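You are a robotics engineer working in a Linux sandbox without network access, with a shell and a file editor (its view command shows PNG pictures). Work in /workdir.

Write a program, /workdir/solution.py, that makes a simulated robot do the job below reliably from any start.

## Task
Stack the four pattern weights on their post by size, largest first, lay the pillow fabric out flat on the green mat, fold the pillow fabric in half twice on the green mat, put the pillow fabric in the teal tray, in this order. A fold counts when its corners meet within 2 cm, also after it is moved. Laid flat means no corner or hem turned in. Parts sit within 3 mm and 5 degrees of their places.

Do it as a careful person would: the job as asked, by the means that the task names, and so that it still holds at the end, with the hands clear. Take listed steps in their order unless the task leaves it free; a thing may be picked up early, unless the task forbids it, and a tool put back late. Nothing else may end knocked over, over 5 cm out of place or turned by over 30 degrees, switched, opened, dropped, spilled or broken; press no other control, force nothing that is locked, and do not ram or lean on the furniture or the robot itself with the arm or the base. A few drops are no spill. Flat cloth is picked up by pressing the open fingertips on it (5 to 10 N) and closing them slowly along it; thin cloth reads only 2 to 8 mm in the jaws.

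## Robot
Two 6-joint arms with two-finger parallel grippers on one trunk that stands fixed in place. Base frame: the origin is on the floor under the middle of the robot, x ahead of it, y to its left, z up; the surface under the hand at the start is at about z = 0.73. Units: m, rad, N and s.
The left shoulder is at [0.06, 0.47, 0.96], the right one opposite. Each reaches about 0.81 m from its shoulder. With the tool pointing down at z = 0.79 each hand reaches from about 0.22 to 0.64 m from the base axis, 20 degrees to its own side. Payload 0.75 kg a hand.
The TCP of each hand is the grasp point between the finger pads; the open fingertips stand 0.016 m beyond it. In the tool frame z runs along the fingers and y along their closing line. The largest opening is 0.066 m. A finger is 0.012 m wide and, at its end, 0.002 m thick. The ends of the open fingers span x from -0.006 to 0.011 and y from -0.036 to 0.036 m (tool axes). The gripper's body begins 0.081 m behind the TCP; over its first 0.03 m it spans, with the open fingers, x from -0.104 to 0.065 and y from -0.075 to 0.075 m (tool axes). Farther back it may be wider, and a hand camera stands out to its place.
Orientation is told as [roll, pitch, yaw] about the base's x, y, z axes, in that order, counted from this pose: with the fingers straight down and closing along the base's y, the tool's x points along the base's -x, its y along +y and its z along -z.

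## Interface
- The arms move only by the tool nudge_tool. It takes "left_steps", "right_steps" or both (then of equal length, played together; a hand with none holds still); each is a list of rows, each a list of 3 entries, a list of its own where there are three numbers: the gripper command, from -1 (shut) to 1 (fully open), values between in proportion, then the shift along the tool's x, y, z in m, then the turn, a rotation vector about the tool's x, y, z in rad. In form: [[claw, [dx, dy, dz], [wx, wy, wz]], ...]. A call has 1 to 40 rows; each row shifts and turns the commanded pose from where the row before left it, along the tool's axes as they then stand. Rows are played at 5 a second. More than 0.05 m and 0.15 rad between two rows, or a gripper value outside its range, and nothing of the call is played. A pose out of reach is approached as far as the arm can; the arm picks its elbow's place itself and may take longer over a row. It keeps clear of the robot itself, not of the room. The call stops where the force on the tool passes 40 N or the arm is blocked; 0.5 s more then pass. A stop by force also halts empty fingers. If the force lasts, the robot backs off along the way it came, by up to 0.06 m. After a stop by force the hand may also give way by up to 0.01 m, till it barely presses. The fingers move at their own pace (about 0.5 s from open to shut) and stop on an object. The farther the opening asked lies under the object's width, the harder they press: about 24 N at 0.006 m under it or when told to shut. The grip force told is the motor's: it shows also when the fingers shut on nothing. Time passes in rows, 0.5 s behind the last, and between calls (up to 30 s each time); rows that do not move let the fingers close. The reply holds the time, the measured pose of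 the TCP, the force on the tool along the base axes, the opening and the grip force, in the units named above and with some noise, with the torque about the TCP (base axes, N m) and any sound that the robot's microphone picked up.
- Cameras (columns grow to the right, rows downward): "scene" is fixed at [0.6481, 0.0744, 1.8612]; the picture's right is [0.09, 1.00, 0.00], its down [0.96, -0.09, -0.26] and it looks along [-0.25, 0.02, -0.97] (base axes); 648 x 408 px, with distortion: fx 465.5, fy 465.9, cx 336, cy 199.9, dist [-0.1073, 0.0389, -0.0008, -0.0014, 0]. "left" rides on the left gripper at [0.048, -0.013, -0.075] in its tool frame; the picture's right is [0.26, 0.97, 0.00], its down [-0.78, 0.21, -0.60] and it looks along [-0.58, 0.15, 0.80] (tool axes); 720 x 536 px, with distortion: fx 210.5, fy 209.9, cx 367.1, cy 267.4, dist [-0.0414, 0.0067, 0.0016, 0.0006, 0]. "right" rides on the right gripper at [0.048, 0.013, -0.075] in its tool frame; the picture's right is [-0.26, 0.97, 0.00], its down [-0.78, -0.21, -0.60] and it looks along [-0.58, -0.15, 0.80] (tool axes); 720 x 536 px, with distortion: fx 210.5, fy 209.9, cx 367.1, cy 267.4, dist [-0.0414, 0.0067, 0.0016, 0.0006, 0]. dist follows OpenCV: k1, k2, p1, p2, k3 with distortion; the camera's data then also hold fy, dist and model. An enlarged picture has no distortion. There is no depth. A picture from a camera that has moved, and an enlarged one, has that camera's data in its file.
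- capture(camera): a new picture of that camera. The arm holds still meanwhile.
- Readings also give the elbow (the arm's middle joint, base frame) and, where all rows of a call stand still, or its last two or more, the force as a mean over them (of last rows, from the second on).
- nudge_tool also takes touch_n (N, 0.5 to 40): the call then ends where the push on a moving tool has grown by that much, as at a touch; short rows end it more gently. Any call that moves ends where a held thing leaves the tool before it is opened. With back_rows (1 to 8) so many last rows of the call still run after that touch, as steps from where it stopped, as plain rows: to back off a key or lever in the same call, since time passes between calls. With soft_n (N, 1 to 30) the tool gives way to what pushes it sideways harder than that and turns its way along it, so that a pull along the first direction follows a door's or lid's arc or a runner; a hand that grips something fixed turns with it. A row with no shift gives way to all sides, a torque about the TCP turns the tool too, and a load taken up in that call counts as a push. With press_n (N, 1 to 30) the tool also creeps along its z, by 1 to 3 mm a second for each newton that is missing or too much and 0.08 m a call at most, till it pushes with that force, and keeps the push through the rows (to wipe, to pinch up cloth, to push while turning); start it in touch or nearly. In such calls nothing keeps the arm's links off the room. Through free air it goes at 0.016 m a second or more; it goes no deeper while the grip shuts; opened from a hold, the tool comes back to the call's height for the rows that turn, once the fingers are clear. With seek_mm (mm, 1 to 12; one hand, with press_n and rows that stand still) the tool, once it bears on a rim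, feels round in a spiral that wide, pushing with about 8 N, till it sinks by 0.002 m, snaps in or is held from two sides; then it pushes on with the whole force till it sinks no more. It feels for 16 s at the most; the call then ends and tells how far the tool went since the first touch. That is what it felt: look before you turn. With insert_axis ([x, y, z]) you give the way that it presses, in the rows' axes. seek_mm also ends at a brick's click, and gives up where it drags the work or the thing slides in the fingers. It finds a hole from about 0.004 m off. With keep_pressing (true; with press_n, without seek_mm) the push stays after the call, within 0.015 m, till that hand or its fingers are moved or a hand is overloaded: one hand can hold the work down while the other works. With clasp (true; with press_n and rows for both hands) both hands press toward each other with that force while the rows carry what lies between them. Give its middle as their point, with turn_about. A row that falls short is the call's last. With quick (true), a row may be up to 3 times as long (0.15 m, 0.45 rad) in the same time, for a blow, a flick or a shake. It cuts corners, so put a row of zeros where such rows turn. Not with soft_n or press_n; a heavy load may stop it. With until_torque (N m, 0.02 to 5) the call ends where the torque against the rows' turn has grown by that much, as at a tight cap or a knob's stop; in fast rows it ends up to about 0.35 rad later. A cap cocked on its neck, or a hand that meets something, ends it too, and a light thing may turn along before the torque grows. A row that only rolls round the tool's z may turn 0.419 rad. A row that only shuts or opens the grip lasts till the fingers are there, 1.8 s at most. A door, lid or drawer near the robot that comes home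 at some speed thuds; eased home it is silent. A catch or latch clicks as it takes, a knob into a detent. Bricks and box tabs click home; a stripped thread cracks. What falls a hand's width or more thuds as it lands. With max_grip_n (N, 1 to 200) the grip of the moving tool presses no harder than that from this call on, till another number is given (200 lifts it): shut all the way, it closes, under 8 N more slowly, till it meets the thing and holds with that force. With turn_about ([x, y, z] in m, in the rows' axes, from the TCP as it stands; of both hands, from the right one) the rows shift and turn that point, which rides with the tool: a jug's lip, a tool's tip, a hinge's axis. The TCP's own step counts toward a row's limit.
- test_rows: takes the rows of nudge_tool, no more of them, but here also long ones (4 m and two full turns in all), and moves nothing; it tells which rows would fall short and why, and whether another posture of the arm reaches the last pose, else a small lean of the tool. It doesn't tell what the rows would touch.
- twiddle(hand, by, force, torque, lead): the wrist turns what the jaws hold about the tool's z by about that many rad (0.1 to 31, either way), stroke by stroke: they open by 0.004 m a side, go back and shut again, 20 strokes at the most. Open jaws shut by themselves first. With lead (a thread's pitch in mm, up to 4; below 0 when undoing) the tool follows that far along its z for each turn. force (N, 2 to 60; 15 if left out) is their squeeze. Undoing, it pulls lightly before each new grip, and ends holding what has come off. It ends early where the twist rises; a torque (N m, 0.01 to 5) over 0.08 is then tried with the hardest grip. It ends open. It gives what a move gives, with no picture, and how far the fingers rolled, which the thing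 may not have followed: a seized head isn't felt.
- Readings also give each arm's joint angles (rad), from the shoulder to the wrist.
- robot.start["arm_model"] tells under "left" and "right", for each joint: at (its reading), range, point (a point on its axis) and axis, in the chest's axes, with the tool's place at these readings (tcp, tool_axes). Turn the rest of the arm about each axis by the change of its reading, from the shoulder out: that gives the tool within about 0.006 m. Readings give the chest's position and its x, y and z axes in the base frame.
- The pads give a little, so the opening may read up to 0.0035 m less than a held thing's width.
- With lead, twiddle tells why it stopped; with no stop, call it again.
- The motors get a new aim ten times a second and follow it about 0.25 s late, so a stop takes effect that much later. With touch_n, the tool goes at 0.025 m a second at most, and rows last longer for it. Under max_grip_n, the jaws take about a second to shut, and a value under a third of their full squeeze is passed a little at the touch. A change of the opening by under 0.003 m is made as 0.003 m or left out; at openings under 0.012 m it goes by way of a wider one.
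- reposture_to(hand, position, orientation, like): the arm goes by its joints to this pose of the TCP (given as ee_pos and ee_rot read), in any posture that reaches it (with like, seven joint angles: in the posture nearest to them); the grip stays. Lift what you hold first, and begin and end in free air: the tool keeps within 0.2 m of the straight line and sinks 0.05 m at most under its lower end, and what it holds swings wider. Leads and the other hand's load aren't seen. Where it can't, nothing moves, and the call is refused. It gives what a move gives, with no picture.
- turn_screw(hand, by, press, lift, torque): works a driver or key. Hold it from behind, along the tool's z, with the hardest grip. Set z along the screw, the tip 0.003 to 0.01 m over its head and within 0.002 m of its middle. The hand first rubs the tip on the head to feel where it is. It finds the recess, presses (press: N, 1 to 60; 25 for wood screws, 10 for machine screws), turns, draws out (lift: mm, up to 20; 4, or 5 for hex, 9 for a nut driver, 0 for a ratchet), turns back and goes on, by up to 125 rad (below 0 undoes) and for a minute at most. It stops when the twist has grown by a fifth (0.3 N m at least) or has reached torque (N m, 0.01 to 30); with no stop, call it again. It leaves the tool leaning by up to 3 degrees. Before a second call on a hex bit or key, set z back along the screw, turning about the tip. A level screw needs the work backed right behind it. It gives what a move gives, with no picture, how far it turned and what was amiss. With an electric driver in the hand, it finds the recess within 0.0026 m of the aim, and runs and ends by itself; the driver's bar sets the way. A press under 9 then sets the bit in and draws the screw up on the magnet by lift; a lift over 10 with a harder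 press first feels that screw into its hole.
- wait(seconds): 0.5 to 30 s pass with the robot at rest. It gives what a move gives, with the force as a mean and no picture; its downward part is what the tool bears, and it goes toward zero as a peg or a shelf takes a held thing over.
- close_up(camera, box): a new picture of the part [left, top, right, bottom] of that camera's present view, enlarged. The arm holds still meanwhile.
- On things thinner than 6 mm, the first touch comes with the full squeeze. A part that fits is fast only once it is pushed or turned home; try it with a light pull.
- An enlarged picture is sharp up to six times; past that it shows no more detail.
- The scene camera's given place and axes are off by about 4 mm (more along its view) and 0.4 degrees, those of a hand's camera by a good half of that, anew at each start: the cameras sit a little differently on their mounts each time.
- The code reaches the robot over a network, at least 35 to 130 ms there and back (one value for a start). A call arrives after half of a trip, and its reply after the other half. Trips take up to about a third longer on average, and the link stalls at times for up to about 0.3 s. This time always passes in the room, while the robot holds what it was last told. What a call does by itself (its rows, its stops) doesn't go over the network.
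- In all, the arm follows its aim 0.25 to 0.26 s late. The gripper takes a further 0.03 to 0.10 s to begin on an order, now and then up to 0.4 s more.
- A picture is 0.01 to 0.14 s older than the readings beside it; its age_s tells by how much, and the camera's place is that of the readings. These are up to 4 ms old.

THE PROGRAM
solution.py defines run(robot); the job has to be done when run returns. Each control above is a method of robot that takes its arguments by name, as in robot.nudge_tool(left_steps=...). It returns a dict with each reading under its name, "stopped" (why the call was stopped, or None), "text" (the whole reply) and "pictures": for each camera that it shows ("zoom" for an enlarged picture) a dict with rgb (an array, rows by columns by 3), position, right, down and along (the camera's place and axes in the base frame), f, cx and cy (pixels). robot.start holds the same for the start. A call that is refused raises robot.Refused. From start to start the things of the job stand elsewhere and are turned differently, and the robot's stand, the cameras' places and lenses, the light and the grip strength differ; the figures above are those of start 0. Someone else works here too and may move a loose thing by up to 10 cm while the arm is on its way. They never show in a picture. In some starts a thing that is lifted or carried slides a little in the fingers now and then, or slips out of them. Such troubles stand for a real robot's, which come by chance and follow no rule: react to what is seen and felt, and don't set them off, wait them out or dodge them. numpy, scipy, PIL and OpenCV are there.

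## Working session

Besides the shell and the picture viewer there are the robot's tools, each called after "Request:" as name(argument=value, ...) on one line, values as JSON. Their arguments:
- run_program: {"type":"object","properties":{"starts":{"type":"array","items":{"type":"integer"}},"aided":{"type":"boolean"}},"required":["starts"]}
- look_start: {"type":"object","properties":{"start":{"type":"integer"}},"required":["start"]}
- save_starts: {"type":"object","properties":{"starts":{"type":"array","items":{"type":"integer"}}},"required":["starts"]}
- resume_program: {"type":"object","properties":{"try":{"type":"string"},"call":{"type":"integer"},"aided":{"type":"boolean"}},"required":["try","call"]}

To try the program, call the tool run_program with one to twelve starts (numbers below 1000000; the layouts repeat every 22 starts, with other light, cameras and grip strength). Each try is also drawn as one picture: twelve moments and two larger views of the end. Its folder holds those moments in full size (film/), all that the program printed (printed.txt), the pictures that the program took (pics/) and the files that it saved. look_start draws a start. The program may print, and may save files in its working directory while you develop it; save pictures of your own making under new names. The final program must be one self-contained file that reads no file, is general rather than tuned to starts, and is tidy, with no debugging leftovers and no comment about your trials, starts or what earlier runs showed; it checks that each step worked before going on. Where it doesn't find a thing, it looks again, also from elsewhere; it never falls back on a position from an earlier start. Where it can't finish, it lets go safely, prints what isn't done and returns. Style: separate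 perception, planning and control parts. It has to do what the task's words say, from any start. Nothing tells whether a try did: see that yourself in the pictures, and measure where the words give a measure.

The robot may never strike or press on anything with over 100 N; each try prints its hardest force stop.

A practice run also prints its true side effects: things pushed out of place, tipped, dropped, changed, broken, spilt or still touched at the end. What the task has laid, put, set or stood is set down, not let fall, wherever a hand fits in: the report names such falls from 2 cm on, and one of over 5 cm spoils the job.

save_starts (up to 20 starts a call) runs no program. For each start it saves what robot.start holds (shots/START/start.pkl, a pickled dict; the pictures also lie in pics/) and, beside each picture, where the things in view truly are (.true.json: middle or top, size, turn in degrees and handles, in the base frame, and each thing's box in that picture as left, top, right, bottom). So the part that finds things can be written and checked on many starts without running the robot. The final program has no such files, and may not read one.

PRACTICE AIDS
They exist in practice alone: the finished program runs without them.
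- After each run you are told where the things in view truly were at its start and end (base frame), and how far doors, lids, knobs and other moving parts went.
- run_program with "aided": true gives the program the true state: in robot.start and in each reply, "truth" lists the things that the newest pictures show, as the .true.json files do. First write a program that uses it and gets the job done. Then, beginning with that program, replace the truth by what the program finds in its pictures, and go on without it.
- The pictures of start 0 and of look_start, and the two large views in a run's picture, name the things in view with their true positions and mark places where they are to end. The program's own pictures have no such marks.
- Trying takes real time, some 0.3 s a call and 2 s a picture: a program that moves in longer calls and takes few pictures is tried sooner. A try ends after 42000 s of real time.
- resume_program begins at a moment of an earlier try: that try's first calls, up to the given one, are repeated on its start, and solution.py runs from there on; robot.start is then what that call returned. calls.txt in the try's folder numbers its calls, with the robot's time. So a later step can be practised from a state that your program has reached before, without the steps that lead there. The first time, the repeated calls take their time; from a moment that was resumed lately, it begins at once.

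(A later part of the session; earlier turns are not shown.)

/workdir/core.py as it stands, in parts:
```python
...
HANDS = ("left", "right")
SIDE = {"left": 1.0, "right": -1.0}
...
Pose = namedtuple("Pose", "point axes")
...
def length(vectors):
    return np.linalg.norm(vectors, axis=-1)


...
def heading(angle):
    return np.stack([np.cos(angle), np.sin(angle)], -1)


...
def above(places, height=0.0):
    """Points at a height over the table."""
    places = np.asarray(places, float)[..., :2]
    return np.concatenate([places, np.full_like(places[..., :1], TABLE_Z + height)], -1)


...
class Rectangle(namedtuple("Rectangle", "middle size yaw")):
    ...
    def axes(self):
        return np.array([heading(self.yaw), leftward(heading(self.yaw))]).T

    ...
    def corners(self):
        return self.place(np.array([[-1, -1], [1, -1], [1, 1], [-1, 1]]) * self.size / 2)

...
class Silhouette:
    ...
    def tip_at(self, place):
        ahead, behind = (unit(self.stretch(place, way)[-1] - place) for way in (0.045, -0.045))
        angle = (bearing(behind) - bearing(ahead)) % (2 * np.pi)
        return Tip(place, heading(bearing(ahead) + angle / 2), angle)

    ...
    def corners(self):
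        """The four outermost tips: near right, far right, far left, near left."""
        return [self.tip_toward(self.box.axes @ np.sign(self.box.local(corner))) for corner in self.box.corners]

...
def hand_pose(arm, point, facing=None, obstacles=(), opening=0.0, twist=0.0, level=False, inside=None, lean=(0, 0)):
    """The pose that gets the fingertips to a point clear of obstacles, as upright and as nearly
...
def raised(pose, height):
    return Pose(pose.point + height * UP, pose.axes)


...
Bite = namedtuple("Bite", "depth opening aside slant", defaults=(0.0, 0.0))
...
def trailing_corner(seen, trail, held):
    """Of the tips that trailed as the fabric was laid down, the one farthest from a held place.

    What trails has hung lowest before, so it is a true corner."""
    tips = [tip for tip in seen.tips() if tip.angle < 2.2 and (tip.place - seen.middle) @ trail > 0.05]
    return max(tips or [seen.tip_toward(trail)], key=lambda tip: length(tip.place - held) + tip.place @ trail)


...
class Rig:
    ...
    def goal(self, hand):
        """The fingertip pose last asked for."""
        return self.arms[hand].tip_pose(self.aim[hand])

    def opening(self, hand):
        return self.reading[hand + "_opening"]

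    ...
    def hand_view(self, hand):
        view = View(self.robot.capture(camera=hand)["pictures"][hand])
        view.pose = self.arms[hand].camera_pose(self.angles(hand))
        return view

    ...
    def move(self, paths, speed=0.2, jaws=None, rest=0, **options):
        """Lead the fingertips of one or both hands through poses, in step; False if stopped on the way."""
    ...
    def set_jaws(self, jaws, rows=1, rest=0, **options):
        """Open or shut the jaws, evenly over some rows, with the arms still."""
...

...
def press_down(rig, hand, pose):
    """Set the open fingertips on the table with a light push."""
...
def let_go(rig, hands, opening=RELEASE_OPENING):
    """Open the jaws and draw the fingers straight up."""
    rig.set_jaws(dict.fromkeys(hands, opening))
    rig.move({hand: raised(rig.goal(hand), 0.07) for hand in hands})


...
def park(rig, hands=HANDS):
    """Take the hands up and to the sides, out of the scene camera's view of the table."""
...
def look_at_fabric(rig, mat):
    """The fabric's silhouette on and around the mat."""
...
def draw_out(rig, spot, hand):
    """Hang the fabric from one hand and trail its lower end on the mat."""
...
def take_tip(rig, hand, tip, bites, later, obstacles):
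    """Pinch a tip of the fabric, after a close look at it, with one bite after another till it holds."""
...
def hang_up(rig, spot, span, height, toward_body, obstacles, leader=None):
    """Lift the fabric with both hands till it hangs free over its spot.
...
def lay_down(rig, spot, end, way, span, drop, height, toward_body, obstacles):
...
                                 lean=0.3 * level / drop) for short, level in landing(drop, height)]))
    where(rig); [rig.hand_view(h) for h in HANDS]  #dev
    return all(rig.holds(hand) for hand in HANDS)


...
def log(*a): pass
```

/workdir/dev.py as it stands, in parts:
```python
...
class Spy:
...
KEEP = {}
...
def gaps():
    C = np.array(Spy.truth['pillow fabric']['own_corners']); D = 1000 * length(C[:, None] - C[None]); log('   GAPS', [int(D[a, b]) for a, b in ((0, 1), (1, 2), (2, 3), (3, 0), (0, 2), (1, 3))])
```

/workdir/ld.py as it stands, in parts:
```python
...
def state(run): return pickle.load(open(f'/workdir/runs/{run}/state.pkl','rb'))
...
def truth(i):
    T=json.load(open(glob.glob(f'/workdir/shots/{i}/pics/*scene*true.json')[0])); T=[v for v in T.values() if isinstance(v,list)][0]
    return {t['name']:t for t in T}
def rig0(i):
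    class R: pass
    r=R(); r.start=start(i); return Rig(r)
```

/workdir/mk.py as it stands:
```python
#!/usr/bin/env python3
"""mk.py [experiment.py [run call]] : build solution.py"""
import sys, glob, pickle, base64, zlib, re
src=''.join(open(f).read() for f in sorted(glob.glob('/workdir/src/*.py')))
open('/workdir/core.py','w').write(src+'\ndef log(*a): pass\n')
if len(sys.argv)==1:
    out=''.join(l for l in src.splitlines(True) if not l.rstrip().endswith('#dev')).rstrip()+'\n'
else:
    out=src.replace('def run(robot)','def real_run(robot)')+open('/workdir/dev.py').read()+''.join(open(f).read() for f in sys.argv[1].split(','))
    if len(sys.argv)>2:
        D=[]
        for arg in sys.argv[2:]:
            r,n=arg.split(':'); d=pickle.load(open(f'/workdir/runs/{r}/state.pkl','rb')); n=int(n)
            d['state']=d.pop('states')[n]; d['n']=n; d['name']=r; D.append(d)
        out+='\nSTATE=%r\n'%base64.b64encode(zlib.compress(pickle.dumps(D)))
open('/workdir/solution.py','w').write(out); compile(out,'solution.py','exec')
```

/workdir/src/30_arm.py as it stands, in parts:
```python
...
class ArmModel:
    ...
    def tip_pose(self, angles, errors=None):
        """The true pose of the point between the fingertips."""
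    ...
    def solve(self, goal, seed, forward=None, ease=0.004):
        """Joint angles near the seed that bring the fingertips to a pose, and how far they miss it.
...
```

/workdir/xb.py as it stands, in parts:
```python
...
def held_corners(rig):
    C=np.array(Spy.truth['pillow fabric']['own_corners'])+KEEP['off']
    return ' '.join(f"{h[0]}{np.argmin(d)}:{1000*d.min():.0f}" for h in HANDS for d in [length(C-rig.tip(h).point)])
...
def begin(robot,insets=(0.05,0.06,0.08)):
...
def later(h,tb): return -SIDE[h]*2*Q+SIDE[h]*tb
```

```bash
cd /workdir; cat src/50_rig.py src/55_hands.py src/60_calib.py src/75_fabric.py
```

```text
# ========================================================================= control

class Rig:
    """The robot, moved by true fingertip poses and seen through calibrated cameras."""

    ROWS_A_SECOND = 5
    ROWS_A_CALL = 40
    # Friction leaves each joint about this far behind its command (rad), and weight this far beyond.
    LAG = np.array([0.003, 0.010, 0.008, 0.002, 0.003, 0.004])
    DROOP = np.array([0.0, 0.010, 0.008, 0.0, 0.0, 0.0])

    def __init__(self, robot):
        self.robot = robot
        self.reading = start = robot.start
        chest = Pose(np.array(start["chest position"]), np.array(start["chest axes"]).T)
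        self.arms = {hand: ArmModel(start["arm_model"][hand], chest) for hand in HANDS}
        self.scene = View(start["pictures"]["scene"])
        self.command = {hand: self.read_pose(hand) for hand in HANDS}
        self.aim = {hand: self.angles(hand) for hand in HANDS}
        self.lead = {hand: np.zeros(6) for hand in HANDS}
        self.jaws = {hand: FULL_OPENING for hand in HANDS}
        self.adrift = set(HANDS)
        for hand, arm in self.arms.items():
            tool, camera = self.read_pose(hand), View(start["pictures"][hand]).pose
            arm.mount = Pose((camera.point - tool.point) @ tool.axes - FINGERTIP, tool.axes.T @ camera.axes)

    # ---- readings

    def read_pose(self, hand):
        axes = Rotation.from_euler("xyz", self.reading[hand + "_ee_rot"]).as_matrix() @ TOOL_DOWN
        return Pose(np.array(self.reading[hand + "_ee_pos"]), axes)

    def angles(self, hand):
        """The joint angles, refined by the pose reading, which has more digits."""
        arm = self.arms[hand]
        told = np.array(self.reading[hand + "_joint angles"])[arm.JOINTS]
        refined, miss = arm.solve(self.read_pose(hand), told, arm.read_pose, ease=0.0)
        return refined if miss < 3e-4 else told

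    def tip(self, hand):
        return self.arms[hand].tip_pose(self.angles(hand))

    def goal(self, hand):
        """The fingertip pose last asked for."""
        return self.arms[hand].tip_pose(self.aim[hand])

    def opening(self, hand):
        return self.reading[hand + "_opening"]

    def holds(self, hand):
        return self.jaws[hand] < self.opening(hand) - 0.0012

    def push(self, hand):
        """How hard the hand bears down."""
        return self.reading[hand + "_wrist_force"][2]

    # ---- cameras

    def hand_view(self, hand):
        view = View(self.robot.capture(camera=hand)["pictures"][hand])
        view.pose = self.arms[hand].camera_pose(self.angles(hand))
        return view

    def scene_view(self, around=None):
        """A picture of the whole scene, or an enlarged one of the part around some points."""
        if around is None:
            view = View(self.robot.capture(camera="scene")["pictures"]["scene"])
        else:
            view = View(self.robot.close_up(camera="scene", box=self.scene.box_around(around))["pictures"]["zoom"])
        view.pose = self.scene.pose
        return view

    # ---- motion

    def move(self, paths, speed=0.2, jaws=None, rest=0, **options):
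        """Lead the fingertips of one or both hands through poses, in step; False if stopped on the way."""
        paths = {hand: [path] if isinstance(path, Pose) else list(path) for hand, path in paths.items()}
        tracks = {hand: [self.aim[hand]] for hand in paths}
        for goals in zip(*paths.values()):
            legs = {hand: (self.arms[hand].tip_pose(tracks[hand][-1]), goal) for hand, goal in zip(paths, goals)}
            count = max(max(length(end.point - begin.point) * self.ROWS_A_SECOND / speed,
                            length(turn_vector(begin.axes.T @ end.axes)) / 0.125, 1) for begin, end in legs.values())
            count = int(np.ceil(count - 0.05))
            for (hand, leg), step in product(legs.items(), range(1, count + 1)):
                tracks[hand].append(self.arms[hand].solve(blend(*leg, step / count), tracks[hand][-1])[0])
        return self.follow({hand: track[1:] + track[-1:] * rest for hand, track in tracks.items()}, jaws, **options)

    def set_jaws(self, jaws, rows=1, rest=0, **options):
        """Open or shut the jaws, evenly over some rows, with the arms still."""
        return self.play({hand: [self.command[hand]] * (rows + rest) for hand in jaws}, jaws, rows, **options)

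    def follow(self, tracks, jaws=None, **options):
        """Play joint tracks, commanding each joint ahead of its aim by what friction holds it back."""
        for hand in sorted(self.adrift.intersection(tracks)):
            self.anchor(hand)
        commands = {hand: [] for hand in tracks}
        for hand, track in tracks.items():
            for angles in track:
                self.lead[hand] = np.clip(self.lead[hand] + 3 * (angles - self.aim[hand]), -self.LAG, self.LAG)
                self.aim[hand] = angles
                commands[hand].append(self.arms[hand].read_pose(angles + self.lead[hand] - self.DROOP))
        return self.play(commands, jaws or {}, **options)

    def anchor(self, hand):
        """Rows are relative to a command that is unknown at first and after a stop: set it outright."""
        pose = self.arms[hand].read_pose(self.aim[hand] - self.DROOP)
        if pose.point[2] > TABLE_Z + 0.1:
            orientation = Rotation.from_matrix(pose.axes @ TOOL_DOWN).as_euler("xyz")
            try:
                self.reading = self.robot.reposture_to(hand=hand, position=pose.point.tolist(),
                                                       orientation=orientation.tolist(),
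                                                       like=self.reading[hand + "_joint angles"])
            except self.robot.Refused:
                return
            self.command[hand] = pose
            self.adrift.discard(hand)

    def play(self, commands, jaws, jaw_rows=None, **options):
        """Turn commanded TCP poses into rows and send them."""
        rows = {hand: [] for hand in commands}
        total = len(next(iter(commands.values())))
        for index in range(total):
            legs = {hand: (self.command[hand], poses[index]) for hand, poses in commands.items()}
            parts = 1 + int(max(max(length(end.point - begin.point) / 0.0495,
                                    length(turn_vector(begin.axes.T @ end.axes)) / 0.149)
                                for begin, end in legs.values()))
            for (hand, leg), part in product(legs.items(), range(1, parts + 1)):
                last, pose = self.command[hand], blend(*leg, part / parts)
                width = np.interp(index + 1, [0, jaw_rows or total], [self.jaws[hand], jaws.get(hand, self.jaws[hand])])
                rows[hand].append([float(np.clip(2 * width / FULL_OPENING - 1, -1, 1)),
                                   ((pose.point - last.point) @ last.axes).round(7).tolist(),
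                                   turn_vector(last.axes.T @ pose.axes).round(7).tolist()])
                self.command[hand] = pose
        self.jaws.update(jaws)
        for first in range(0, len(next(iter(rows.values()))), self.ROWS_A_CALL):
            self.reading = self.robot.nudge_tool(
                **{hand + "_steps": steps[first:first + self.ROWS_A_CALL] for hand, steps in rows.items()}, **options)
            if self.reading["stopped"]:
                for hand in rows:
                    self.aim[hand], self.lead[hand] = self.angles(hand), np.zeros(6)
                    self.command[hand] = self.arms[hand].read_pose(self.aim[hand] - self.DROOP)
                self.adrift.update(rows)
                return False
        return True


def travel(rig, poses, opening=None):
    """Go over everything on the table to above the given poses."""
    paths = {}
    for hand, pose in poses.items():
        paths[hand] = [end if end.point[2] > TABLE_Z + TRAVEL_HEIGHT else Pose(above(end.point, TRAVEL_HEIGHT), end.axes)
                       for end in (rig.goal(hand), pose)]
    return rig.move(paths, speed=0.23, jaws=None if opening is None else dict.fromkeys(poses, opening))


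def press_down(rig, hand, pose):
    """Set the open fingertips on the table with a light push."""
    rig.move({hand: raised(pose, 0.015)})
    depth = 0.002
    for _ in range(4):
        arrived = rig.move({hand: raised(pose, -depth)}, speed=0.06)
        where(rig, hand)  #dev
        lack = PINCH_PUSH - rig.push(hand)
        if not arrived or -7 < lack < 3:
            return
        depth += lack / 2500


def pinch_up(rig, hand, pose):
    """Pinch fabric and lift it a little; tells whether the hand has got it."""
    press_down(rig, hand, pose)
    rig.hand_view(hand)  #dev
    rig.set_jaws({hand: 0.0})
    where(rig, hand)  #dev
    rig.move({hand: raised(pose, 0.03)}, speed=0.1)
    log('PINCHED', hand, rig.opening(hand)); rig.hand_view(hand)  #dev
    return rig.holds(hand)


def let_go(rig, hands, opening=RELEASE_OPENING):
    """Open the jaws and draw the fingers straight up."""
    rig.set_jaws(dict.fromkeys(hands, opening))
    rig.move({hand: raised(rig.goal(hand), 0.07) for hand in hands})


# ============================================================================= job

def park(rig, hands=HANDS):
    """Take the hands up and to the sides, out of the scene camera's view of the table."""
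    paths = {}
    for hand in hands:
        arm, now = rig.arms[hand], rig.goal(hand)
        facing = heading(-SIDE[hand] * 1.2)
        end = Pose(above(arm.shoulder[:2] + 0.27 * facing, 0.27), hand_axes(facing))
        halfway = blend(now, end, 0.3)
        paths[hand] = [Pose(np.r_[halfway.point[:2], max(halfway.point[2], TABLE_Z + 0.18)], halfway.axes), end]
    rig.move(paths, speed=0.23)


def calibrate(rig):
    """Find the mat, and correct the scene camera and both arms against its grid."""
    park(rig)
    where(rig)  #dev
    mat = find_mat(rig.scene_view())
    if mat is None:
        raise StepFailed("the green mat is not to be seen")
    for _ in range(3):
        view = rig.scene_view(above(mat.grown(0.02).corners))
        pose = camera_pose_on_mat(view, mat)
        if pose is not None:
            pose = match_mat_outline(view, mat, pose)
            log('scene', mat, pose.point - rig.scene.pose.point, np.degrees(turn_vector(pose.axes @ rig.scene.pose.axes.T)))  #dev
            rig.scene.pose = pose
            break
    # Forward and sideways place, height, the hand's turn away from the arm's line, and its lean.
    stations = [(0.42, 0.16, 0.26, 0.2, 0.2), (0.35, 0.13, 0.06, 0.7, 0.0), (0.45, 0.13, 0.05, 1.3, 0.3),
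                (0.55, 0.15, 0.10, 0.6, 0.6), (0.58, 0.24, 0.13, -0.3, 0.25), (0.50, 0.34, 0.14, -1.1, 0.0),
                (0.36, 0.34, 0.13, -1.0, 0.0), (0.33, 0.20, 0.10, -0.4, 0.3), (0.44, 0.16, 0.05, -0.9, 0.5),
                (0.36, 0.16, 0.14, 0.0, 0.1)]
    for x, y, height, twist, lean in stations:
        goals = {}
        for hand, arm in rig.arms.items():
            place = np.array([x, SIDE[hand] * y])
            outward = arm.outward(place)
            facing = heading(bearing(outward) + SIDE[hand] * twist)
            goals[hand] = Pose(above(place, height), hand_axes(facing, lean, outward))
        rig.move(goals, rest=1)
        for h in HANDS: log('lag', h, 1000 * (rig.angles(h) - rig.aim[h]), 1000 * rig.lead[h], rig.aim[h])  #dev
        for hand, arm in rig.arms.items():
            view = rig.hand_view(hand)
            pose = camera_pose_on_mat(view, mat, far_off=not arm.sightings)
            log(hand, pose and ((1000 * (pose.point - view.pose.point)).round(1), np.degrees(turn_vector(pose.axes @ view.pose.axes.T)).round(2)))  #dev
            if pose is not None:
                arm.calibrate(rig.angles(hand), pose)
    if min(len(arm.sightings) for arm in rig.arms.values()) < 4:
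        raise StepFailed("the hands' cameras cannot make out the mat's grid")
    KEEP['mat'] = tuple(mat)  #dev
    return mat


def look_at_fabric(rig, mat):
    """The fabric's silhouette on and around the mat."""
    top = TopView(rig.scene_view(above(mat.grown(0.05).corners)), mat.middle, 0.36, 0.001, 0.002)
    patches = fabric_patches(top)
    if not patches:
        raise StepFailed("the fabric is not to be seen")
    seen = Silhouette(top, patches[0])
    fab(); log('   seen', round(seen.area, 4), seen.box)  #dev
    return seen


def draw_out(rig, spot, hand):
    """Hang the fabric from one hand and trail its lower end on the mat."""
    arm, start = rig.arms[hand], rig.goal(hand)
    first = arm.within(np.array([spot.middle[0] - 0.04, -0.15 * SIDE[hand]]), 0.7)
    last = first + (0.0, 0.43 * SIDE[hand])
    rig.move({hand: [reaching(arm, above(start.point, 0.15), facing_of(start)),
                     reaching(arm, above(arm.within(start.point, 0.58), 0.56)),
                     reaching(arm, above(first, 0.55))]}, speed=0.24, rest=2)
    rig.move({hand: [reaching(arm, above(first, 0.51)), reaching(arm, above((2 * first + last) / 3, 0.43)),
                     reaching(arm, above(last, 0.2))]})


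GRIPS = {}


def take_tip(rig, hand, tip, bites, later, obstacles):
    """Pinch a tip of the fabric, after a close look at it, with one bite after another till it holds."""
    for bite in bites:
        pose = plan_bite(rig.arms[hand], tip, bite, later, obstacles)
        if pose is None:
            log('NOTE unreachable', hand, tip.place.round(2))  #dev
            return False
        travel(rig, {hand: pose}, bite.opening)
        before = tip  #dev
        tip = tip_near(rig.hand_view(hand), tip) or tip
        log('BITE', hand, tuple(bite), before, tip)  #dev
        pose = plan_bite(rig.arms[hand], tip, bite, later, obstacles) or pose
        if pinch_up(rig, hand, pose):
            GRIPS[hand] = bearing(facing_of(pose)) - bearing(tip.inward)
            return True
        let_go(rig, [hand])
    return False


def span_of(rig):
    return float(length(rig.goal("left").point - rig.goal("right").point))


def hang_up(rig, spot, span, height, toward_body, obstacles, leader=None):
    """Lift the fabric with both hands till it hangs free over its spot.

    leader: a hand that rises first, so that a flap lying across the held hem falls off it."""
    held = np.array([rig.goal(hand).point for hand in HANDS])
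    end = edge_points(spot, 0.0, span, height)
    if leader:
        rise = np.sqrt(max(span_of(rig) ** 2 - 0.17 ** 2, 0.0))
        halfway = edge_points(spot, 0.0, 0.17, 0.1) + np.outer([hand == leader for hand in HANDS], rise * UP)
    else:
        halfway = above((3 * held + end) / 4, 0.15)
    rig.move(in_step([hold_poses(rig.arms, GRIPS, halfway, toward_body, obstacles, lean=0.6 if leader else 0.2),
                      hold_poses(rig.arms, GRIPS, end, toward_body, obstacles, lean=0.3)]))


def lay_down(rig, spot, end, way, span, drop, height, toward_body, obstacles):
    rig.move(in_step([hold_poses(rig.arms, GRIPS, edge_points(spot, end - way * short, span, level), toward_body, obstacles,
                                 lean=0.3 * level / drop) for short, level in landing(drop, height)]))
    where(rig); [rig.hand_view(h) for h in HANDS]  #dev
    return all(rig.holds(hand) for hand in HANDS)


def draw_taut(rig, limit):
    """Part the hands bit by bit till the fabric holds them back; tells the span at which it is just taut."""
    def lag():
        return span_of(rig) - length(rig.tip("left").point - rig.tip("right").point)

    def part(by):
        step = unit(rig.goal("left").point - rig.goal("right").point) * by / 2
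        rig.move({hand: Pose(rig.goal(hand).point + SIDE[hand] * step, rig.goal(hand).axes) for hand in HANDS})

    lags = []
    while span_of(rig) < limit and (len(lags) < 2 or lags[-1] < min(lags) + 0.006):
        part(0.014)
        lags.append(lag())
    log('lags', np.array(lags) * 1000)  #dev
    part(-max(lag(), 0) - 0.004)
    return span_of(rig)
```

```bash
cd /workdir; cat dev.py xb.py e12.py; cat summ.py tops.py cors.py pick.py
```

```text
# ---------------------------------------------------------------- development hooks
import pickle, time, base64, zlib, traceback
np.set_printoptions(precision=4, suppress=True, linewidth=220)
_LOG = open('log.txt', 'w'); _VIEWS = []; _T0 = time.time()
def log(*a): print(f'[{Spy.n} {Spy.t:.0f}s {time.time()-_T0:.0f}r]', *a, file=_LOG, flush=True)
class Spy:
    n = 0; t = 0.; truth = {}; rig = None; states = {}
    def __init__(s, robot): s._r = robot; s.start = robot.start; s.Refused = robot.Refused; Spy.truth = {t['name']: t for t in robot.start.get('truth', [])}
    def __getattr__(s, name):
        def call(**kw):
            Spy.n += 1
            r = getattr(s._r, name)(**kw); Spy.t = r.get('t', Spy.t)
            Spy.truth.update({t['name']: t for t in r.get('truth', [])})
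            extra = [l for l in r['text'].split('\n') if not l.startswith(('t:', 'left_', 'right_', 'chest', 'left joints', 'right joints', 'taken')) and 'of its own' not in l]
            if extra: log('   >>', name, extra)
            if Spy.rig is not None:
                d = {k: v for k, v in Spy.rig.__dict__.items() if k in ('command', 'aim', 'lead', 'jaws', 'reading', 'adrift')}
                if 't' in r: d['reading'] = r
                d['reading'] = {k: v for k, v in d['reading'].items() if k not in ('pictures', 'truth', 'text', 'arm_model')}
                d['command'] = {h: tuple(p) for h, p in d['command'].items()}
                Spy.states[Spy.n] = pickle.dumps(d)
            return r
        return call
def _spy_view(name):
    plain = getattr(Rig, name)
    def f(self, *a, **k):
        v = plain(self, *a, **k)
        _VIEWS.append(dict(n=Spy.n, kind=name, hand=a[0] if a and isinstance(a[0], str) else None, pose=tuple(v.pose), focal=v.focal, centre=v.centre, distortion=v.distortion,
                           png=cv2.imencode('.png', v.rgb)[1], tips={h: tuple(self.tip(h)) for h in HANDS}, opening={h: self.opening(h) for h in HANDS}, truth=dict(Spy.truth)))
        return v
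    setattr(Rig, name, f)
_spy_view('hand_view'); _spy_view('scene_view')
_plain_init = Rig.__init__
def _init(self, robot): _plain_init(self, robot); Spy.rig = self
Rig.__init__ = _init
def where(rig, *hands):
    for h in hands or HANDS:
        t, g = rig.tip(h), rig.goal(h)
        log('  ', h, t.point, 'err', (1000 * (t.point - g.point)).round(1), np.degrees(turn_vector(t.axes @ g.axes.T)).round(1), 'F', rig.reading[h + '_wrist_force'], 'o', rig.opening(h), 'q', rig.angles(h).round(2))
def fab():
    f = Spy.truth.get('pillow fabric')
    if f: log('   fabric', f['own_corners'], 'open', f['lies_open'], 'top', f['top_z'], {k: v for k, v in f.items() if k not in ('name', 'corners', 'own_corners', 'lies_open', 'top_z', 'centre')}); return np.array(f['own_corners'])
KEEP = {}
def restore(robot):
    D = pickle.loads(zlib.decompress(base64.b64decode(STATE)))
    key = lambda r: np.r_[r['t'], r['left_ee_pos'], r['right_ee_pos']]
    d = min(D, key=lambda d: np.abs(key(pickle.loads(d['state'])['reading']) - key(robot.start)).sum()); Spy.which = D.index(d) if 0 else [x is d for x in D].index(True)
    log('resumed', d['name'], d['n'], key(pickle.loads(d['state'])['reading']) - key(robot.start))
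    real = robot.start; robot.start = d['start']
    for p in robot.start['pictures'].values(): p['rgb'] = np.zeros(p['rgb'], np.uint8)
    rig = Rig(robot); rig.__dict__.update(pickle.loads(d['state'])); rig.command = {h: Pose(*p) for h, p in rig.command.items()}
    for h in HANDS: rig.arms[h].errors = d['errors'][h]
    rig.scene.pose = Pose(*d['scene']); Spy.n = d['n']; KEEP.update(d['keep'])
    return rig, Rectangle(*KEEP['mat'])
def run(robot):
    spy = Spy(robot)
    try: main(spy)
    except BaseException: log(traceback.format_exc()); print(traceback.format_exc()[-600:])
    rig = Spy.rig; st = dict(spy.start); st['pictures'] = {c: {**p, 'rgb': p['rgb'].shape} for c, p in st['pictures'].items()}
    pickle.dump(dict(start=st, states=Spy.states, errors={h: rig.arms[h].errors for h in HANDS}, scene=tuple(rig.scene.pose), keep=KEEP), open('state.pkl', 'wb'))
    pickle.dump(_VIEWS, open('views.pkl', 'wb')); log('end')
FOCALS=[465,328,323,335,377,316,358,452,301,287,336,358,420,373,321,294,409,330,454,510,494,323]
def variant(rig, starts):
    return int(np.argmin([abs(FOCALS[s] + 0.5 - rig.scene.focal[0]) for s in starts]))
def true_obstacles():
    out = []; off = KEEP['off'][:2]
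    for name, size, h in (('teal tray', None, 0.04), ('remnant basket', None, 0.06), ('pattern weight tray', None, 0.012), ('weight post', 0.088, 0.012), ('weight post', 0.05, 0.084)):
        t = Spy.truth.get(name)
        if t: out.append(Obstacle(Rectangle(np.array(t['centre'][:2]) + off, np.array([size, size] if size else t['size'][:2]), 0 if size else np.radians(t['yaw'])), h))
        else: log('no truth of', name)
    return out
def gaps():
    C = np.array(Spy.truth['pillow fabric']['own_corners']); D = 1000 * length(C[:, None] - C[None]); log('   GAPS', [int(D[a, b]) for a, b in ((0, 1), (1, 2), (2, 3), (3, 0), (0, 2), (1, 3))])
Q=np.pi/4
def held_corners(rig):
    C=np.array(Spy.truth['pillow fabric']['own_corners'])+KEEP['off']
    return ' '.join(f"{h[0]}{np.argmin(d)}:{1000*d.min():.0f}" for h in HANDS for d in [length(C-rig.tip(h).point)])
def sweep(rig,dirs,opening,dist,rise=0.0):
    rig.set_jaws(dict.fromkeys(dirs,opening))
    P={h:Pose(rig.goal(h).point+np.r_[dist*unit(d),rise],rig.goal(h).axes) for h,d in dirs.items()}
    rig.move({h:[p,raised(p,0.07)] for h,p in P.items()},speed=0.1)
def begin(robot,insets=(0.05,0.06,0.08)):
    rig=Rig(robot); mat=calibrate(rig); v=variant(rig,STARTS)
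    park(rig); rig.scene_view()
    off=np.r_[mat.middle-Spy.truth['green mat']['top'][:2],0]; KEEP['off']=off
    rig.scene_view(above(np.array([[0.25,0.15],[0.8,0.6]])))
    obstacles=true_obstacles(); spot=plan_spot(mat,obstacles); log(spot,'variant',v)
    L=rig.arms['left']; C=fab()+off
    d=unit((C.mean(0)-C[2])[:2])
    for inset in insets:
        P=hand_pose(L,above(C[2][:2]+inset*d,0.006),d,twist=1.5,level=True)[0]
        travel(rig,{'left':P},0.04); rig.move({'left':P},speed=0.12); KEEP['v']=v; shut(rig,'left'); rig.move({'left':raised(P,0.09)}); rig.hand_view('left'); log('PINCHED left',rig.opening('left'))
        if Spy.truth['pillow fabric']['top_z']>0.8: break
    GRIPS['left']=0.8
    return rig,mat,v,obstacles,spot
def stretch(rig,limit):
    s=draw_taut(rig,limit); rig.hand_view('left'); rig.hand_view('right'); fab(); log('NOTE',round(s,3),held_corners(rig)); return s
def later(h,tb): return -SIDE[h]*2*Q+SIDE[h]*tb
STARTS=[0,1,2,3,4,5,6,7,10,13,16,18]
def shut(rig,hand):
    ask,force=[(0.0005,0),(0.0012,0),(0.002,0),(0,2),(0,5),(0,10)][KEEP['v']%6]
    t=Spy.t; rig.set_jaws({hand:ask},**({'max_grip_n':force} if force else {}))
    log('NOTE',f"o{1000*rig.opening(hand):.1f} F{rig.reading[hand+'_gripper_force']} t{Spy.t-t:.0f}")
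def pinch_up(rig,hand,pose):
    press_down(rig,hand,pose); shut(rig,hand)
    rig.move({hand:raised(pose,0.04)},speed=0.1); rig.hand_view(hand)
    C=np.array(Spy.truth['pillow fabric']['own_corners'])+KEEP['off']; d=length(C-rig.tip(hand).point)
    ok=(d.min()<0.06 and C[d.argmin(),2]>0.745) or rig.opening(hand)>rig.jaws[hand]+0.0012
    log('PINCHED',hand,rig.opening(hand))
    if not ok: log('NOTE miss')
    return ok
def spread(robot):
    rig,mat,v,obstacles,spot=begin(robot); ahead,across=spot.axes.T
    rough=[Bite(0.028,0.046),Bite(0.036,0.054),Bite(0.045,0.06)] if v<6 else [Bite(0.03,0.048,0,2*Q),Bite(0.036,0.056,0,2*Q),Bite(0.036,0.054)]
    hand,other='left','right'
    for k in range(2):
        draw_out(rig,spot,hand); seen=look_at_fabric(rig,mat)
        tip=seen.tip_at(seen.rim[np.argmax(length(seen.rim-rig.goal(hand).point[:2]))])
        assert take_tip(rig,other,tip,rough,later(other,0),obstacles)
        if k==0:
            g=rig.goal(hand); rig.move({hand:reaching(rig.arms[hand],above(spot.place((0.0,0.14)),0.09)),other:reaching(rig.arms[other],above(spot.place((-0.04,-0.15)),0.15),facing_of(rig.goal(other)))})
            let_go(rig,[hand]); park(rig,[hand])
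        hand,other=other,hand
    hang_up(rig,spot,0.43,0.36,0,obstacles); rig.hand_view('left'); log('NOTE',held_corners(rig))
    lay_down(rig,spot,-0.11,-1,0.43,0.26,0.04,0,obstacles)
    let_go(rig,['left']); park(rig,['left']); seen=look_at_fabric(rig,mat)
    assert take_tip(rig,'left',trailing_corner(seen,ahead,rig.goal('right').point[:2]),rough,later('left',-Q),obstacles)
    hang_up(rig,spot,0.35,0.38,-Q,obstacles,'left'); rig.hand_view('left'); log('NOTE',held_corners(rig))
    lay_down(rig,spot,0.13,1,0.35,0.295,0.015,-Q,obstacles)
    let_go(rig,HANDS,0.056); park(rig); seen=look_at_fabric(rig,mat); gaps()
    for way in (-1,):
        if seen.area<0.09: return
        c=seen.corners()
        for h,tip in zip(HANDS[::-1],c[1:3] if way>0 else c[::3]):
            s=SIDE[h]*way
            assert take_tip(rig,h,tip,[Bite(0.032,0.048,s*0.015,-s*Q)]+rough[1:],later(h,-way*Q),obstacles)
            if h=='right': rig.move({h:Pose(rig.goal(h).point+[0,0.03,0],rig.goal(h).axes)})
        hang_up(rig,spot,0.33,0.36,-way*Q,obstacles); rig.hand_view('left'); log('NOTE',held_corners(rig))
        lay_down(rig,spot,way*0.14,way,0.33,0.3,0.012,-way*Q,obstacles)
        let_go(rig,HANDS,0.056); park(rig); seen=look_at_fabric(rig,mat); gaps()
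def main(robot): spread(robot)
import sys,re; sys.path.insert(0,'/workdir')
from ld import runs
for r in runs(sys.argv[1]):
    out=[]
    for l in open(f'/workdir/runs/{r}/log.txt'):
        if m:=re.search(r'PINCHED (.)\w+ (\S+)',l): out.append(f'{m[1].upper()}{1000*float(m[2]):.1f}')
        elif m:=re.search(r'^\[(\d+).* seen (\S+)',l): out.append(f'[{m[1]}:{m[2]}]')
        elif m:=re.search(r'GAPS (.*)',l): out.append(m[1].replace(' ',''))
        elif m:=re.search(r'NOTE (.*)',l): out.append('{'+m[1]+'}')
        elif m:=re.search(r'^\[(\d+).*>>.*?(left the tool|out of reach|blocked|force)',l): out.append(f'!{m[1]}{m[2]}')
        elif re.match(r'\w*(Error|Failed|Refused)',l): out.append(l.strip()[:80])
    print(r[4:],*out)
import sys; sys.path.insert(0,'/workdir')
from ld import *
def tops(pat,first=36,w=240,last=9999,reach=0.34,out='/workdir/tmp/a.png',sel=None):
    rows=[]
    for r in runs(pat):
        mat=Rectangle(*state(r)['keep']['mat']); row=[]
        for v in views(r):
            if v.kind=='scene_view' and first<=v.n<=last:
                t=TopView(v,mat.middle,reach,reach/w); im=t.rgb.copy()
                f=v.truth.get('pillow fabric')
                if f:
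                    off=mat.middle-v.truth['green mat']['top'][:2]
                    for k,c in enumerate(f['own_corners']):
                        c=np.array(c)+np.r_[off,0]; p=hit_level(v.pose.point,(c-v.pose.point)[None])[0]
                        q=tuple(int(x) for x in ((p-t.origin)/t.step)[::-1]); cv2.circle(im,q,4,(0,0,255),-1); cv2.putText(im,str(k),(q[0]+5,q[1]),0,0.9,(0,255,255),2)
                row.append((im,f"{r.split('start')[1]}:{v.n} {f['lies_open'] if f else ''}"))
        rows.append(row if sel is None else row[sel])
    n=max(map(len,rows)); Z=(np.zeros((8,8,3),np.uint8),'')
    flat=[x for row in rows for x in row+[Z]*(n-len(row))]
    sheet([x[0] for x in flat],n*max(1,1950//(n*w)),w,labels=[x[1] for x in flat],out=out)
if __name__=='__main__': tops(sys.argv[1],*map(int,sys.argv[2:]))
import sys; sys.path.insert(0,'/workdir')
from ld import *
def cors(pat,first,last=9999,w=160,cols=12,minopen=0.0):
    ims=[];lab=[]
    for r in runs(pat):
        mat=Rectangle(*state(r)['keep']['mat'])
        for v in views(r):
            if v.kind=='scene_view' and first<=v.n<=last and v.truth['pillow fabric']['lies_open']>=minopen:
                f=v.truth['pillow fabric']; off=mat.middle-v.truth['green mat']['top'][:2]
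                for k,c in enumerate(f['own_corners']):
                    c=np.array(c)+np.r_[off,0]; p=hit_level(v.pose.point,(c-v.pose.point)[None])[0]
                    t=TopView(v,p,0.06,0.0005); im=t.rgb.copy(); cv2.circle(im,(120,120),3,(0,0,255),-1)
                    ims.append(im); lab.append(f'{r[9:]}:{v.n} c{k} z{1000*(c[2]-0.73):.0f}')
    sheet(ims,cols,w,labels=lab)
if __name__=='__main__': cors(sys.argv[1],*map(eval,sys.argv[2:]))
import sys; sys.path.insert(0,'/workdir')
from ld import *
def pick(run,items,cols,w,reach=0.27):
    ims=[];lab=[]
    for it in items:
        s,ns=it.split(':'); r=f'{run}_start{s}'; V=views(r); mat=Rectangle(*state(r)['keep']['mat'])
        for n in ns.split(','):
            a,b=(n.split('-')*2)[:2] if '-' not in n else n.split('-')
            for v in V:
                if int(a)<=v.n<=int(b):
                    if v.kind=='scene_view':
                        f=v.truth.get('pillow fabric')
                        t=TopView(v,f['centre'] if f else mat.middle,reach,reach/320); im=t.rgb.copy()
                        if f:
                            off=mat.middle-v.truth['green mat']['top'][:2]
                            for k,c in enumerate(f['own_corners']):
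                                c=np.array(c)+np.r_[off,0]; p=hit_level(v.pose.point,(c-v.pose.point)[None])[0]
                                q=tuple(int(x) for x in ((p-t.origin)/t.step)[::-1]); cv2.circle(im,q,3,(0,0,255),-1); cv2.putText(im,str(k),(q[0]+5,q[1]),0,0.7,(0,255,255),2)
                        im=im[60:-60]
                    else: im=v.rgb[8:528,40:680]
                    ims.append(im); lab.append(f'{s}:{v.n} {v.hand or ""}')
    sheet(ims,cols,w,labels=lab)
if __name__=='__main__': pick(sys.argv[1],sys.argv[3:],int(sys.argv[2]),1920//int(sys.argv[2]),float(os.environ.get('R',0.27)))
```

```bash
cd /workdir; cat ld.py ed.py; ls runs | awk -F_ '{print $1}' | sort | uniq -c; nproc; free -g; cat e10.py | tail -30; cat shots/0/pics/*scene*.true.json | head -120
```

```text
import os; os.environ['OMP_NUM_THREADS']='1'
import pickle, glob, json, sys, time
from core import *
from PIL import Image
np.set_printoptions(precision=4,suppress=True,linewidth=220)
def views(run):
    out=[]
    for d in pickle.load(open(f'/workdir/runs/{run}/views.pkl','rb')):
        v=View.__new__(View); v.__dict__.update(d); v.rgb=cv2.imdecode(d['png'],1); v.pose=Pose(*d['pose']); v.tips={h:Pose(*p) for h,p in d['tips'].items()}; v.run=run; out.append(v)
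    return out
def state(run): return pickle.load(open(f'/workdir/runs/{run}/state.pkl','rb'))
def runs(pat): return sorted([os.path.basename(r) for r in glob.glob('/workdir/runs/'+pat) if os.path.exists(r+'/views.pkl')],key=lambda r:(r.split('_')[0],int(r.split('start')[1].split('_')[0])))
def start(i): return pickle.load(open(f'/workdir/shots/{i}/start.pkl','rb'))
def sheet(ims,cols,w=None,out='/workdir/tmp/a.png',labels=None):
    ims=[np.uint8(i*255) if i.dtype==bool else i for i in ims]
    ims=[np.ascontiguousarray(np.dstack([i]*3) if i.ndim==2 else i) for i in ims]
    if w: ims=[cv2.resize(i,(w,int(i.shape[0]*w/i.shape[1])),interpolation=cv2.INTER_AREA if w<i.shape[1] else cv2.INTER_CUBIC) for i in ims]
    H=max(i.shape[0] for i in ims); W=max(i.shape[1] for i in ims); M=np.zeros((H*((len(ims)+cols-1)//cols),W*cols,3),np.uint8)
    for k,i in enumerate(ims):
        i=i.copy()
        if labels:
            for c,t in (((0,0,0),3),((255,255,0),1)): cv2.putText(i,str(labels[k]),(3,14),0,0.45,c,t,cv2.LINE_AA)
        M[H*(k//cols):H*(k//cols)+i.shape[0],W*(k%cols):W*(k%cols)+i.shape[1]]=i
    Image.fromarray(M).save(out)
def truth(i):
    T=json.load(open(glob.glob(f'/workdir/shots/{i}/pics/*scene*true.json')[0])); T=[v for v in T.values() if isinstance(v,list)][0]
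    return {t['name']:t for t in T}
def rig0(i):
    class R: pass
    r=R(); r.start=start(i); return Rig(r)
def sub(path,*pairs):
    path='/workdir/'+path; s=open(path).read()
    for a,b in zip(pairs[::2],pairs[1::2]):
        assert s.count(a)==1,(path,s.count(a),a); s=s.replace(a,b)
    open(path,'w').write(s)
def redef(path,name,new=''):
    """replace a top-level def/class (or a method, when name starts with 4 spaces)"""
    import re
    path='/workdir/'+path; s=open(path).read(); ind=name[:len(name)-len(name.lstrip())]; name=name.strip()
    m=re.search(rf'^{ind}(def|class) {name}\b.*?(?=^ {{0,{len(ind)}}}\S|\Z)',s,re.S|re.M); assert m,name
    new=new.strip('\n'); tail=m.group(0)[len(m.group(0).rstrip('\n')):]
    open(path,'w').write(s[:m.start()]+(new+tail if new else '')+s[m.end():])
      1 003
      1 004
      3 005
      6 006
      6 007
      8 008
      1 009
      1 010
      1 011
      1 012
      8 013
     12 014
     12 015
     12 016
     12 017
2
               total        used        free      shared  buff/cache   available
Mem:               3           0           3           0           0           3
Swap:              0           0           0
        if s<0.425: break
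        lay_down(rig,spot,-0.11,-1,0.41,0.26,0.02,0,obstacles)
        let_go(rig,['left']); park(rig,['left']); seen=look_at_fabric(rig,mat)
        assert take_tip(rig,'left',trailing_corner(seen,ahead,rig.goal('right').point[:2]),rough,obstacles)
        leader='left'
    lay_down(rig,spot,-0.11,-1,s-0.012,0.285,[0.008,0.03][v//2%2],0.4,obstacles)
    sweep(rig,{h:-0.5*ahead+SIDE[h]*across for h in HANDS},0.03,0.035,[0.01,0.0][v//2%2]); park(rig); seen=look_at_fabric(rig,mat); gaps()
    bite=[Bite(0.02,0.052),Bite(0.034,0.048),Bite(0.042,0.05)][v%3]; inset=(bite.depth+bite.opening/2)*0.707
    for way in (1,-1):
        if seen.area<0.09: return
        c=seen.corners()
        for h,tip in zip(HANDS[::-1],c[1:3] if way>0 else c[::3]):
            assert take_tip(rig,h,tip,[bite]+rough[1:],obstacles)
            if h=='right': rig.move({h:Pose(rig.goal(h).point+[0,0.03,0],rig.goal(h).axes)})
        span=0.44-2*inset
        hang_up(rig,spot,span-0.01,0.36,-way*Q,obstacles)
        lay_down(rig,spot,way*(0.155-inset),way,span,0.315-inset,0.003 if v<6 else 0.012,-way*Q,obstacles)
        if v<6:
            for h in HANDS: press_down(rig,h,Pose(above(rig.goal(h).point,0.002),rig.goal(h).axes))
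        rig.set_jaws(dict.fromkeys(HANDS,0.06),rows=5); let_go(rig,HANDS,0.06); park(rig); seen=look_at_fabric(rig,mat); gaps()
    if seen.area<0.125: return
    # fold 1 by the middle
    b=seen.box; ahead,across=b.axes.T
    for h in HANDS:
        P=plan_pinch(rig.arms[h],b.place((0,SIDE[h]*0.2)),-SIDE[h]*across,0.05,obstacles,0.3)
        travel(rig,{h:P},0.05); press_down(rig,h,P); rig.set_jaws({h:0}); log('PINCHED',h,rig.opening(h))
    hang_up(rig,spot,0.4,0.2,-2*Q,obstacles); [rig.hand_view(h) for h in HANDS]; fab()
    lay_down(rig,spot,-0.135,-1,0.4,0.135,0.01,-2*Q,obstacles)
    sweep(rig,dict.fromkeys(HANDS,-spot.axes[:,0]),0.04,0.015); park(rig); seen=look_at_fabric(rig,mat); gaps()
def main(robot): spread(robot)
{"time_s": 0.0, "things": [{"name": "weight post", "centre": [0.554, -0.252, 0.772], "size": [0.09, 0.09, 0.084], "yaw": 93.0, "tilt": 0, "foot_top_z": [0.73, 0.814], "box": [179, 273, 218, 312]}, {"name": "large pattern weight", "centre": [0.424, -0.294, 0.744], "size": [0.058, 0.058, 0.014], "yaw": -69.0, "tilt": 0, "foot_top_z": [0.737, 0.751], "box": [167, 228, 192, 253]}, {"name": "medium pattern weight", "centre": [0.313, -0.263, 0.744], "size": [0.05, 0.05, 0.014], "yaw": -69.0, "tilt": 0, "foot_top_z": [0.737, 0.751], "box": [181, 186, 202, 206]}, {"name": "small pattern weight", "centre": [0.332, -0.328, 0.744], "size": [0.042, 0.042, 0.014], "yaw": -79.0, "tilt": 0, "foot_top_z": [0.737, 0.751], "box": [157, 196, 175, 214]}, {"name": "tiny pattern weight", "centre": [0.396, -0.222, 0.744], "size": [0.034, 0.034, 0.014], "yaw": -69.0, "tilt": 0, "foot_top_z": [0.737, 0.751], "box": [201, 219, 216, 234]}, {"name": "pillow fabric", "centre": [0.685, 0.479, 0.753], "corners": [[0.573, 0.54, 0.739], [0.615, 0.371, 0.739], [0.809, 0.431, 0.747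], [0.764, 0.585, 0.762]], "top_z": 0.794, "own_corners": [[0.739, 0.59, 0.745], [0.573, 0.54, 0.739], [0.615, 0.371, 0.739], [0.809, 0.431, 0.747]], "lies_open": 0.27, "box": [460, 266, 560, 354]}, {"name": "green mat", "top": [0.475, 0.075, 0.73], "size": [0.52, 0.42], "yaw": 90.0}, {"name": "fabric tray", "top": [0.39, 0.48, 0.734], "size": [0.254, 0.194], "yaw": -93.0}, {"name": "pattern weight tray", "centre": [0.369, -0.283, 0.736], "size": [0.16, 0.18, 0.012], "yaw": -69.0, "tilt": 0, "foot_top_z": [0.73, 0.742], "box": [143, 174, 229, 266]}, {"name": "teal tray", "centre": [0.39, 0.48, 0.75], "size": [0.26, 0.2, 0.04], "yaw": -93.0, "tilt": 0, "foot_top_z": [0.73, 0.77], "box": [434, 158, 546, 241]}]}
```

View /workdir/start0/pics/000_scene.png

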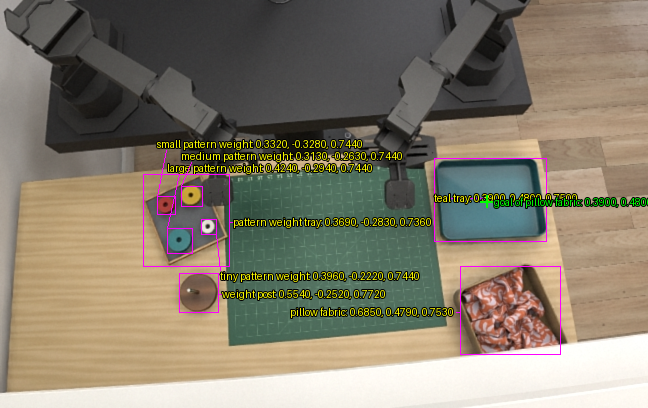

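```bash
cd /workdir; ./mk.py; cat > tmp/t1.py <<'E'
import sys; sys.path.insert(0,'/workdir')
from ld import *
rig=rig0(0)
st=state('017_start0')
for h in HANDS: rig.arms[h].errors=st['errors'][h]
arm=rig.arms['left']
for r in (0.5,0.58,0.62,0.66,0.68,0.70,0.71,0.72,0.74):
  for tw in (0,0.8):
    p=above(arm.shoulder[:2]+r*heading(-0.7))
    t=time.time(); P,c=hand_pose(arm,p,heading(-0.7+tw),level=True,opening=0.05); t=time.time()-t
    q=np.array([-0.7,0.6,1.2,0,1.0,0])
    q,m=arm.solve(P,q); 
    print(r,tw,round(c,2),'lean',np.degrees(np.arccos(-P.axes[2,2])).round(),q.round(2),(1000*(arm.tip_pose(q).point-p)).round(1),round(t,3))
E
python3 tmp/t1.py
```

```text
0.5 0 0.0 lean 0.0 [ 0.7   0.83  1.35 -0.02  0.98  0.04] [-0.  0.  0.] 0.003
0.5 0.8 0.0 lean 0.0 [ 0.7   0.83  1.35 -0.01  0.97  0.83] [-0.  0.  0.] 0.003
0.58 0 0.0 lean 0.0 [ 0.7   1.17  0.66 -0.02  1.33  0.04] [-0.  0. -0.] 0.003
0.58 0.8 0.0 lean 0.0 [ 0.7   1.16  0.68 -0.01  1.32  0.84] [-0.  0. -0.] 0.003
0.62 0 0.06 lean 14.0 [ 0.7   1.11  0.8  -0.01  1.    0.04] [-0.  0. -0.] 0.003
0.62 0.8 0.09 lean 17.0 [ 0.77  1.16  0.71 -0.27  1.1   1.01] [ 0. -0.  0.] 0.003
0.66 0 0.18 lean 24.0 [ 0.7   1.15  0.76 -0.01  0.83  0.04] [-0.  0. -0.] 0.003
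0.66 0.8 22.98 lean 48.0 [ 0.9   1.19  0.86 -1.    0.85  1.63] [ 0. -0.  0.] 0.003
0.68 0 0.29 lean 31.0 [ 0.7   1.15  0.79 -0.01  0.67  0.04] [-0.  0. -0.] 0.003
0.68 0.8 42.57 lean 48.0 [ 0.88  1.2   0.84 -0.99  0.77  1.6 ] [-2.8  3.4  2.2] 0.003
0.7 0 0.44 lean 38.0 [ 0.7   1.18  0.79 -0.01  0.52  0.04] [-0.  0. -0.] 0.003
0.7 0.8 62.18 lean 48.0 [ 0.86  1.2   0.84 -0.99  0.67  1.59] [-6.7  7.7  5.1] 0.003
0.71 0 0.61 lean 45.0 [ 0.7   1.17  0.88 -0.01  0.33  0.03] [-0.  0.  0.] 0.003
0.71 0.8 72.0 lean 48.0 [ 0.84  1.2   0.84 -0.99  0.62  1.58] [-9.  10.2  6.9] 0.003
0.72 0 2.48 lean 55.0 [ 0.7   1.17  0.98  0.03  0.05 -0.  ] [-0. -0.  0.] 0.003
0.72 0.8 81.82 lean 48.0 [ 0.83  1.2   0.84 -0.99  0.58  1.57] [-11.7  12.9   8.8] 0.003
0.74 0 41.4 lean 52.0 [0.7  1.2  0.89 0.01 0.13 0.01] [-8.5  7.1  6.2] 0.003
0.74 0.8 101.49 lean 48.0 [ 0.81  1.2   0.84 -0.99  0.49  1.56] [-18.2  19.2  13.2] 0.003
```

```bash
cd /workdir; cat > e13.py <<'E'
STARTS=[0,1,2,3,4,5,8,7,10,13,16,18]
def shut(rig,hand):
    ask=[0.002,0.003,0.004][KEEP['v']%3]
    t=Spy.t; rig.set_jaws({hand:ask})
    log('NOTE',f"o{1000*rig.opening(hand):.1f} F{rig.reading[hand+'_gripper_force']}")
def pinch_up(rig,hand,pose):
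    press_down(rig,hand,pose); shut(rig,hand)
    rig.move({hand:raised(pose,0.04)},speed=0.1); rig.hand_view(hand)
    C=np.array(Spy.truth['pillow fabric']['own_corners'])+KEEP['off']; d=length(C-rig.tip(hand).point)
    ok=(d.min()<0.06 and C[d.argmin(),2]>0.745) or rig.opening(hand)>rig.jaws[hand]+0.0008
    log('PINCHED',hand,rig.opening(hand),rig.reading[hand+'_gripper_force'])
    if not ok: log('NOTE miss')
    return ok
def release(rig):
    for h in HANDS: press_down(rig,h,Pose(above(rig.goal(h).point,0.002),rig.goal(h).axes))
    rig.set_jaws(dict.fromkeys(HANDS,0.056),rows=5); let_go(rig,HANDS,0.056)
def spread(robot):
    rig,mat,v,obstacles,spot=begin(robot); ahead,across=spot.axes.T
    rough=[Bite(0.03,0.048,0,2*Q),Bite(0.036,0.056,0,2*Q),Bite(0.036,0.054)] if v<6 else [Bite(0.042,0.05,0,2*Q),Bite(0.036,0.056,0,2*Q),Bite(0.036,0.054)]
    draw_out(rig,spot,'left'); seen=look_at_fabric(rig,mat)
    tip=seen.tip_at(seen.rim[np.argmax(length(seen.rim-rig.goal('left').point[:2]))])
    assert take_tip(rig,'right',tip,rough,later('right',0),obstacles)
    hang_up(rig,spot,0.39,0.36,0,obstacles); rig.hand_view('left'); log('NOTE',held_corners(rig))
    lay_down(rig,spot,-0.11,-1,0.39,0.26,0.04,0,obstacles)
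    let_go(rig,['left']); park(rig,['left']); seen=look_at_fabric(rig,mat)
    assert take_tip(rig,'left',trailing_corner(seen,ahead,rig.goal('right').point[:2]),rough,later('left',-Q),obstacles)
    hang_up(rig,spot,0.35,0.38,-Q,obstacles,'left'); rig.hand_view('left'); log('NOTE',held_corners(rig))
    lay_down(rig,spot,0.13,1,0.35,0.295,0.015,-Q,obstacles)
    let_go(rig,HANDS,0.056); park(rig); seen=look_at_fabric(rig,mat); gaps()
    for way in (-1,1,-1):
        if seen.area<0.09: return
        c=seen.corners()
        for h,tip in zip(HANDS[::-1],c[1:3] if way>0 else c[::3]):
            s=SIDE[h]*way
            assert take_tip(rig,h,tip,[Bite(0.032,0.048,s*0.015,-s*Q)]+rough[1:],later(h,-way*Q),obstacles)
            if h=='right': rig.move({h:Pose(rig.goal(h).point+[0,0.03,0],rig.goal(h).axes)})
        hang_up(rig,spot,0.35,0.36,-way*Q,obstacles); rig.hand_view('left'); log('NOTE',held_corners(rig))
        lay_down(rig,spot,way*0.14,way,0.36,0.3,0.006,-way*Q,obstacles)
        release(rig); park(rig); seen=look_at_fabric(rig,mat); gaps()
def main(robot): spread(robot)
E
./mk.py xb.py,e13.py
```

```text
(no output)
```

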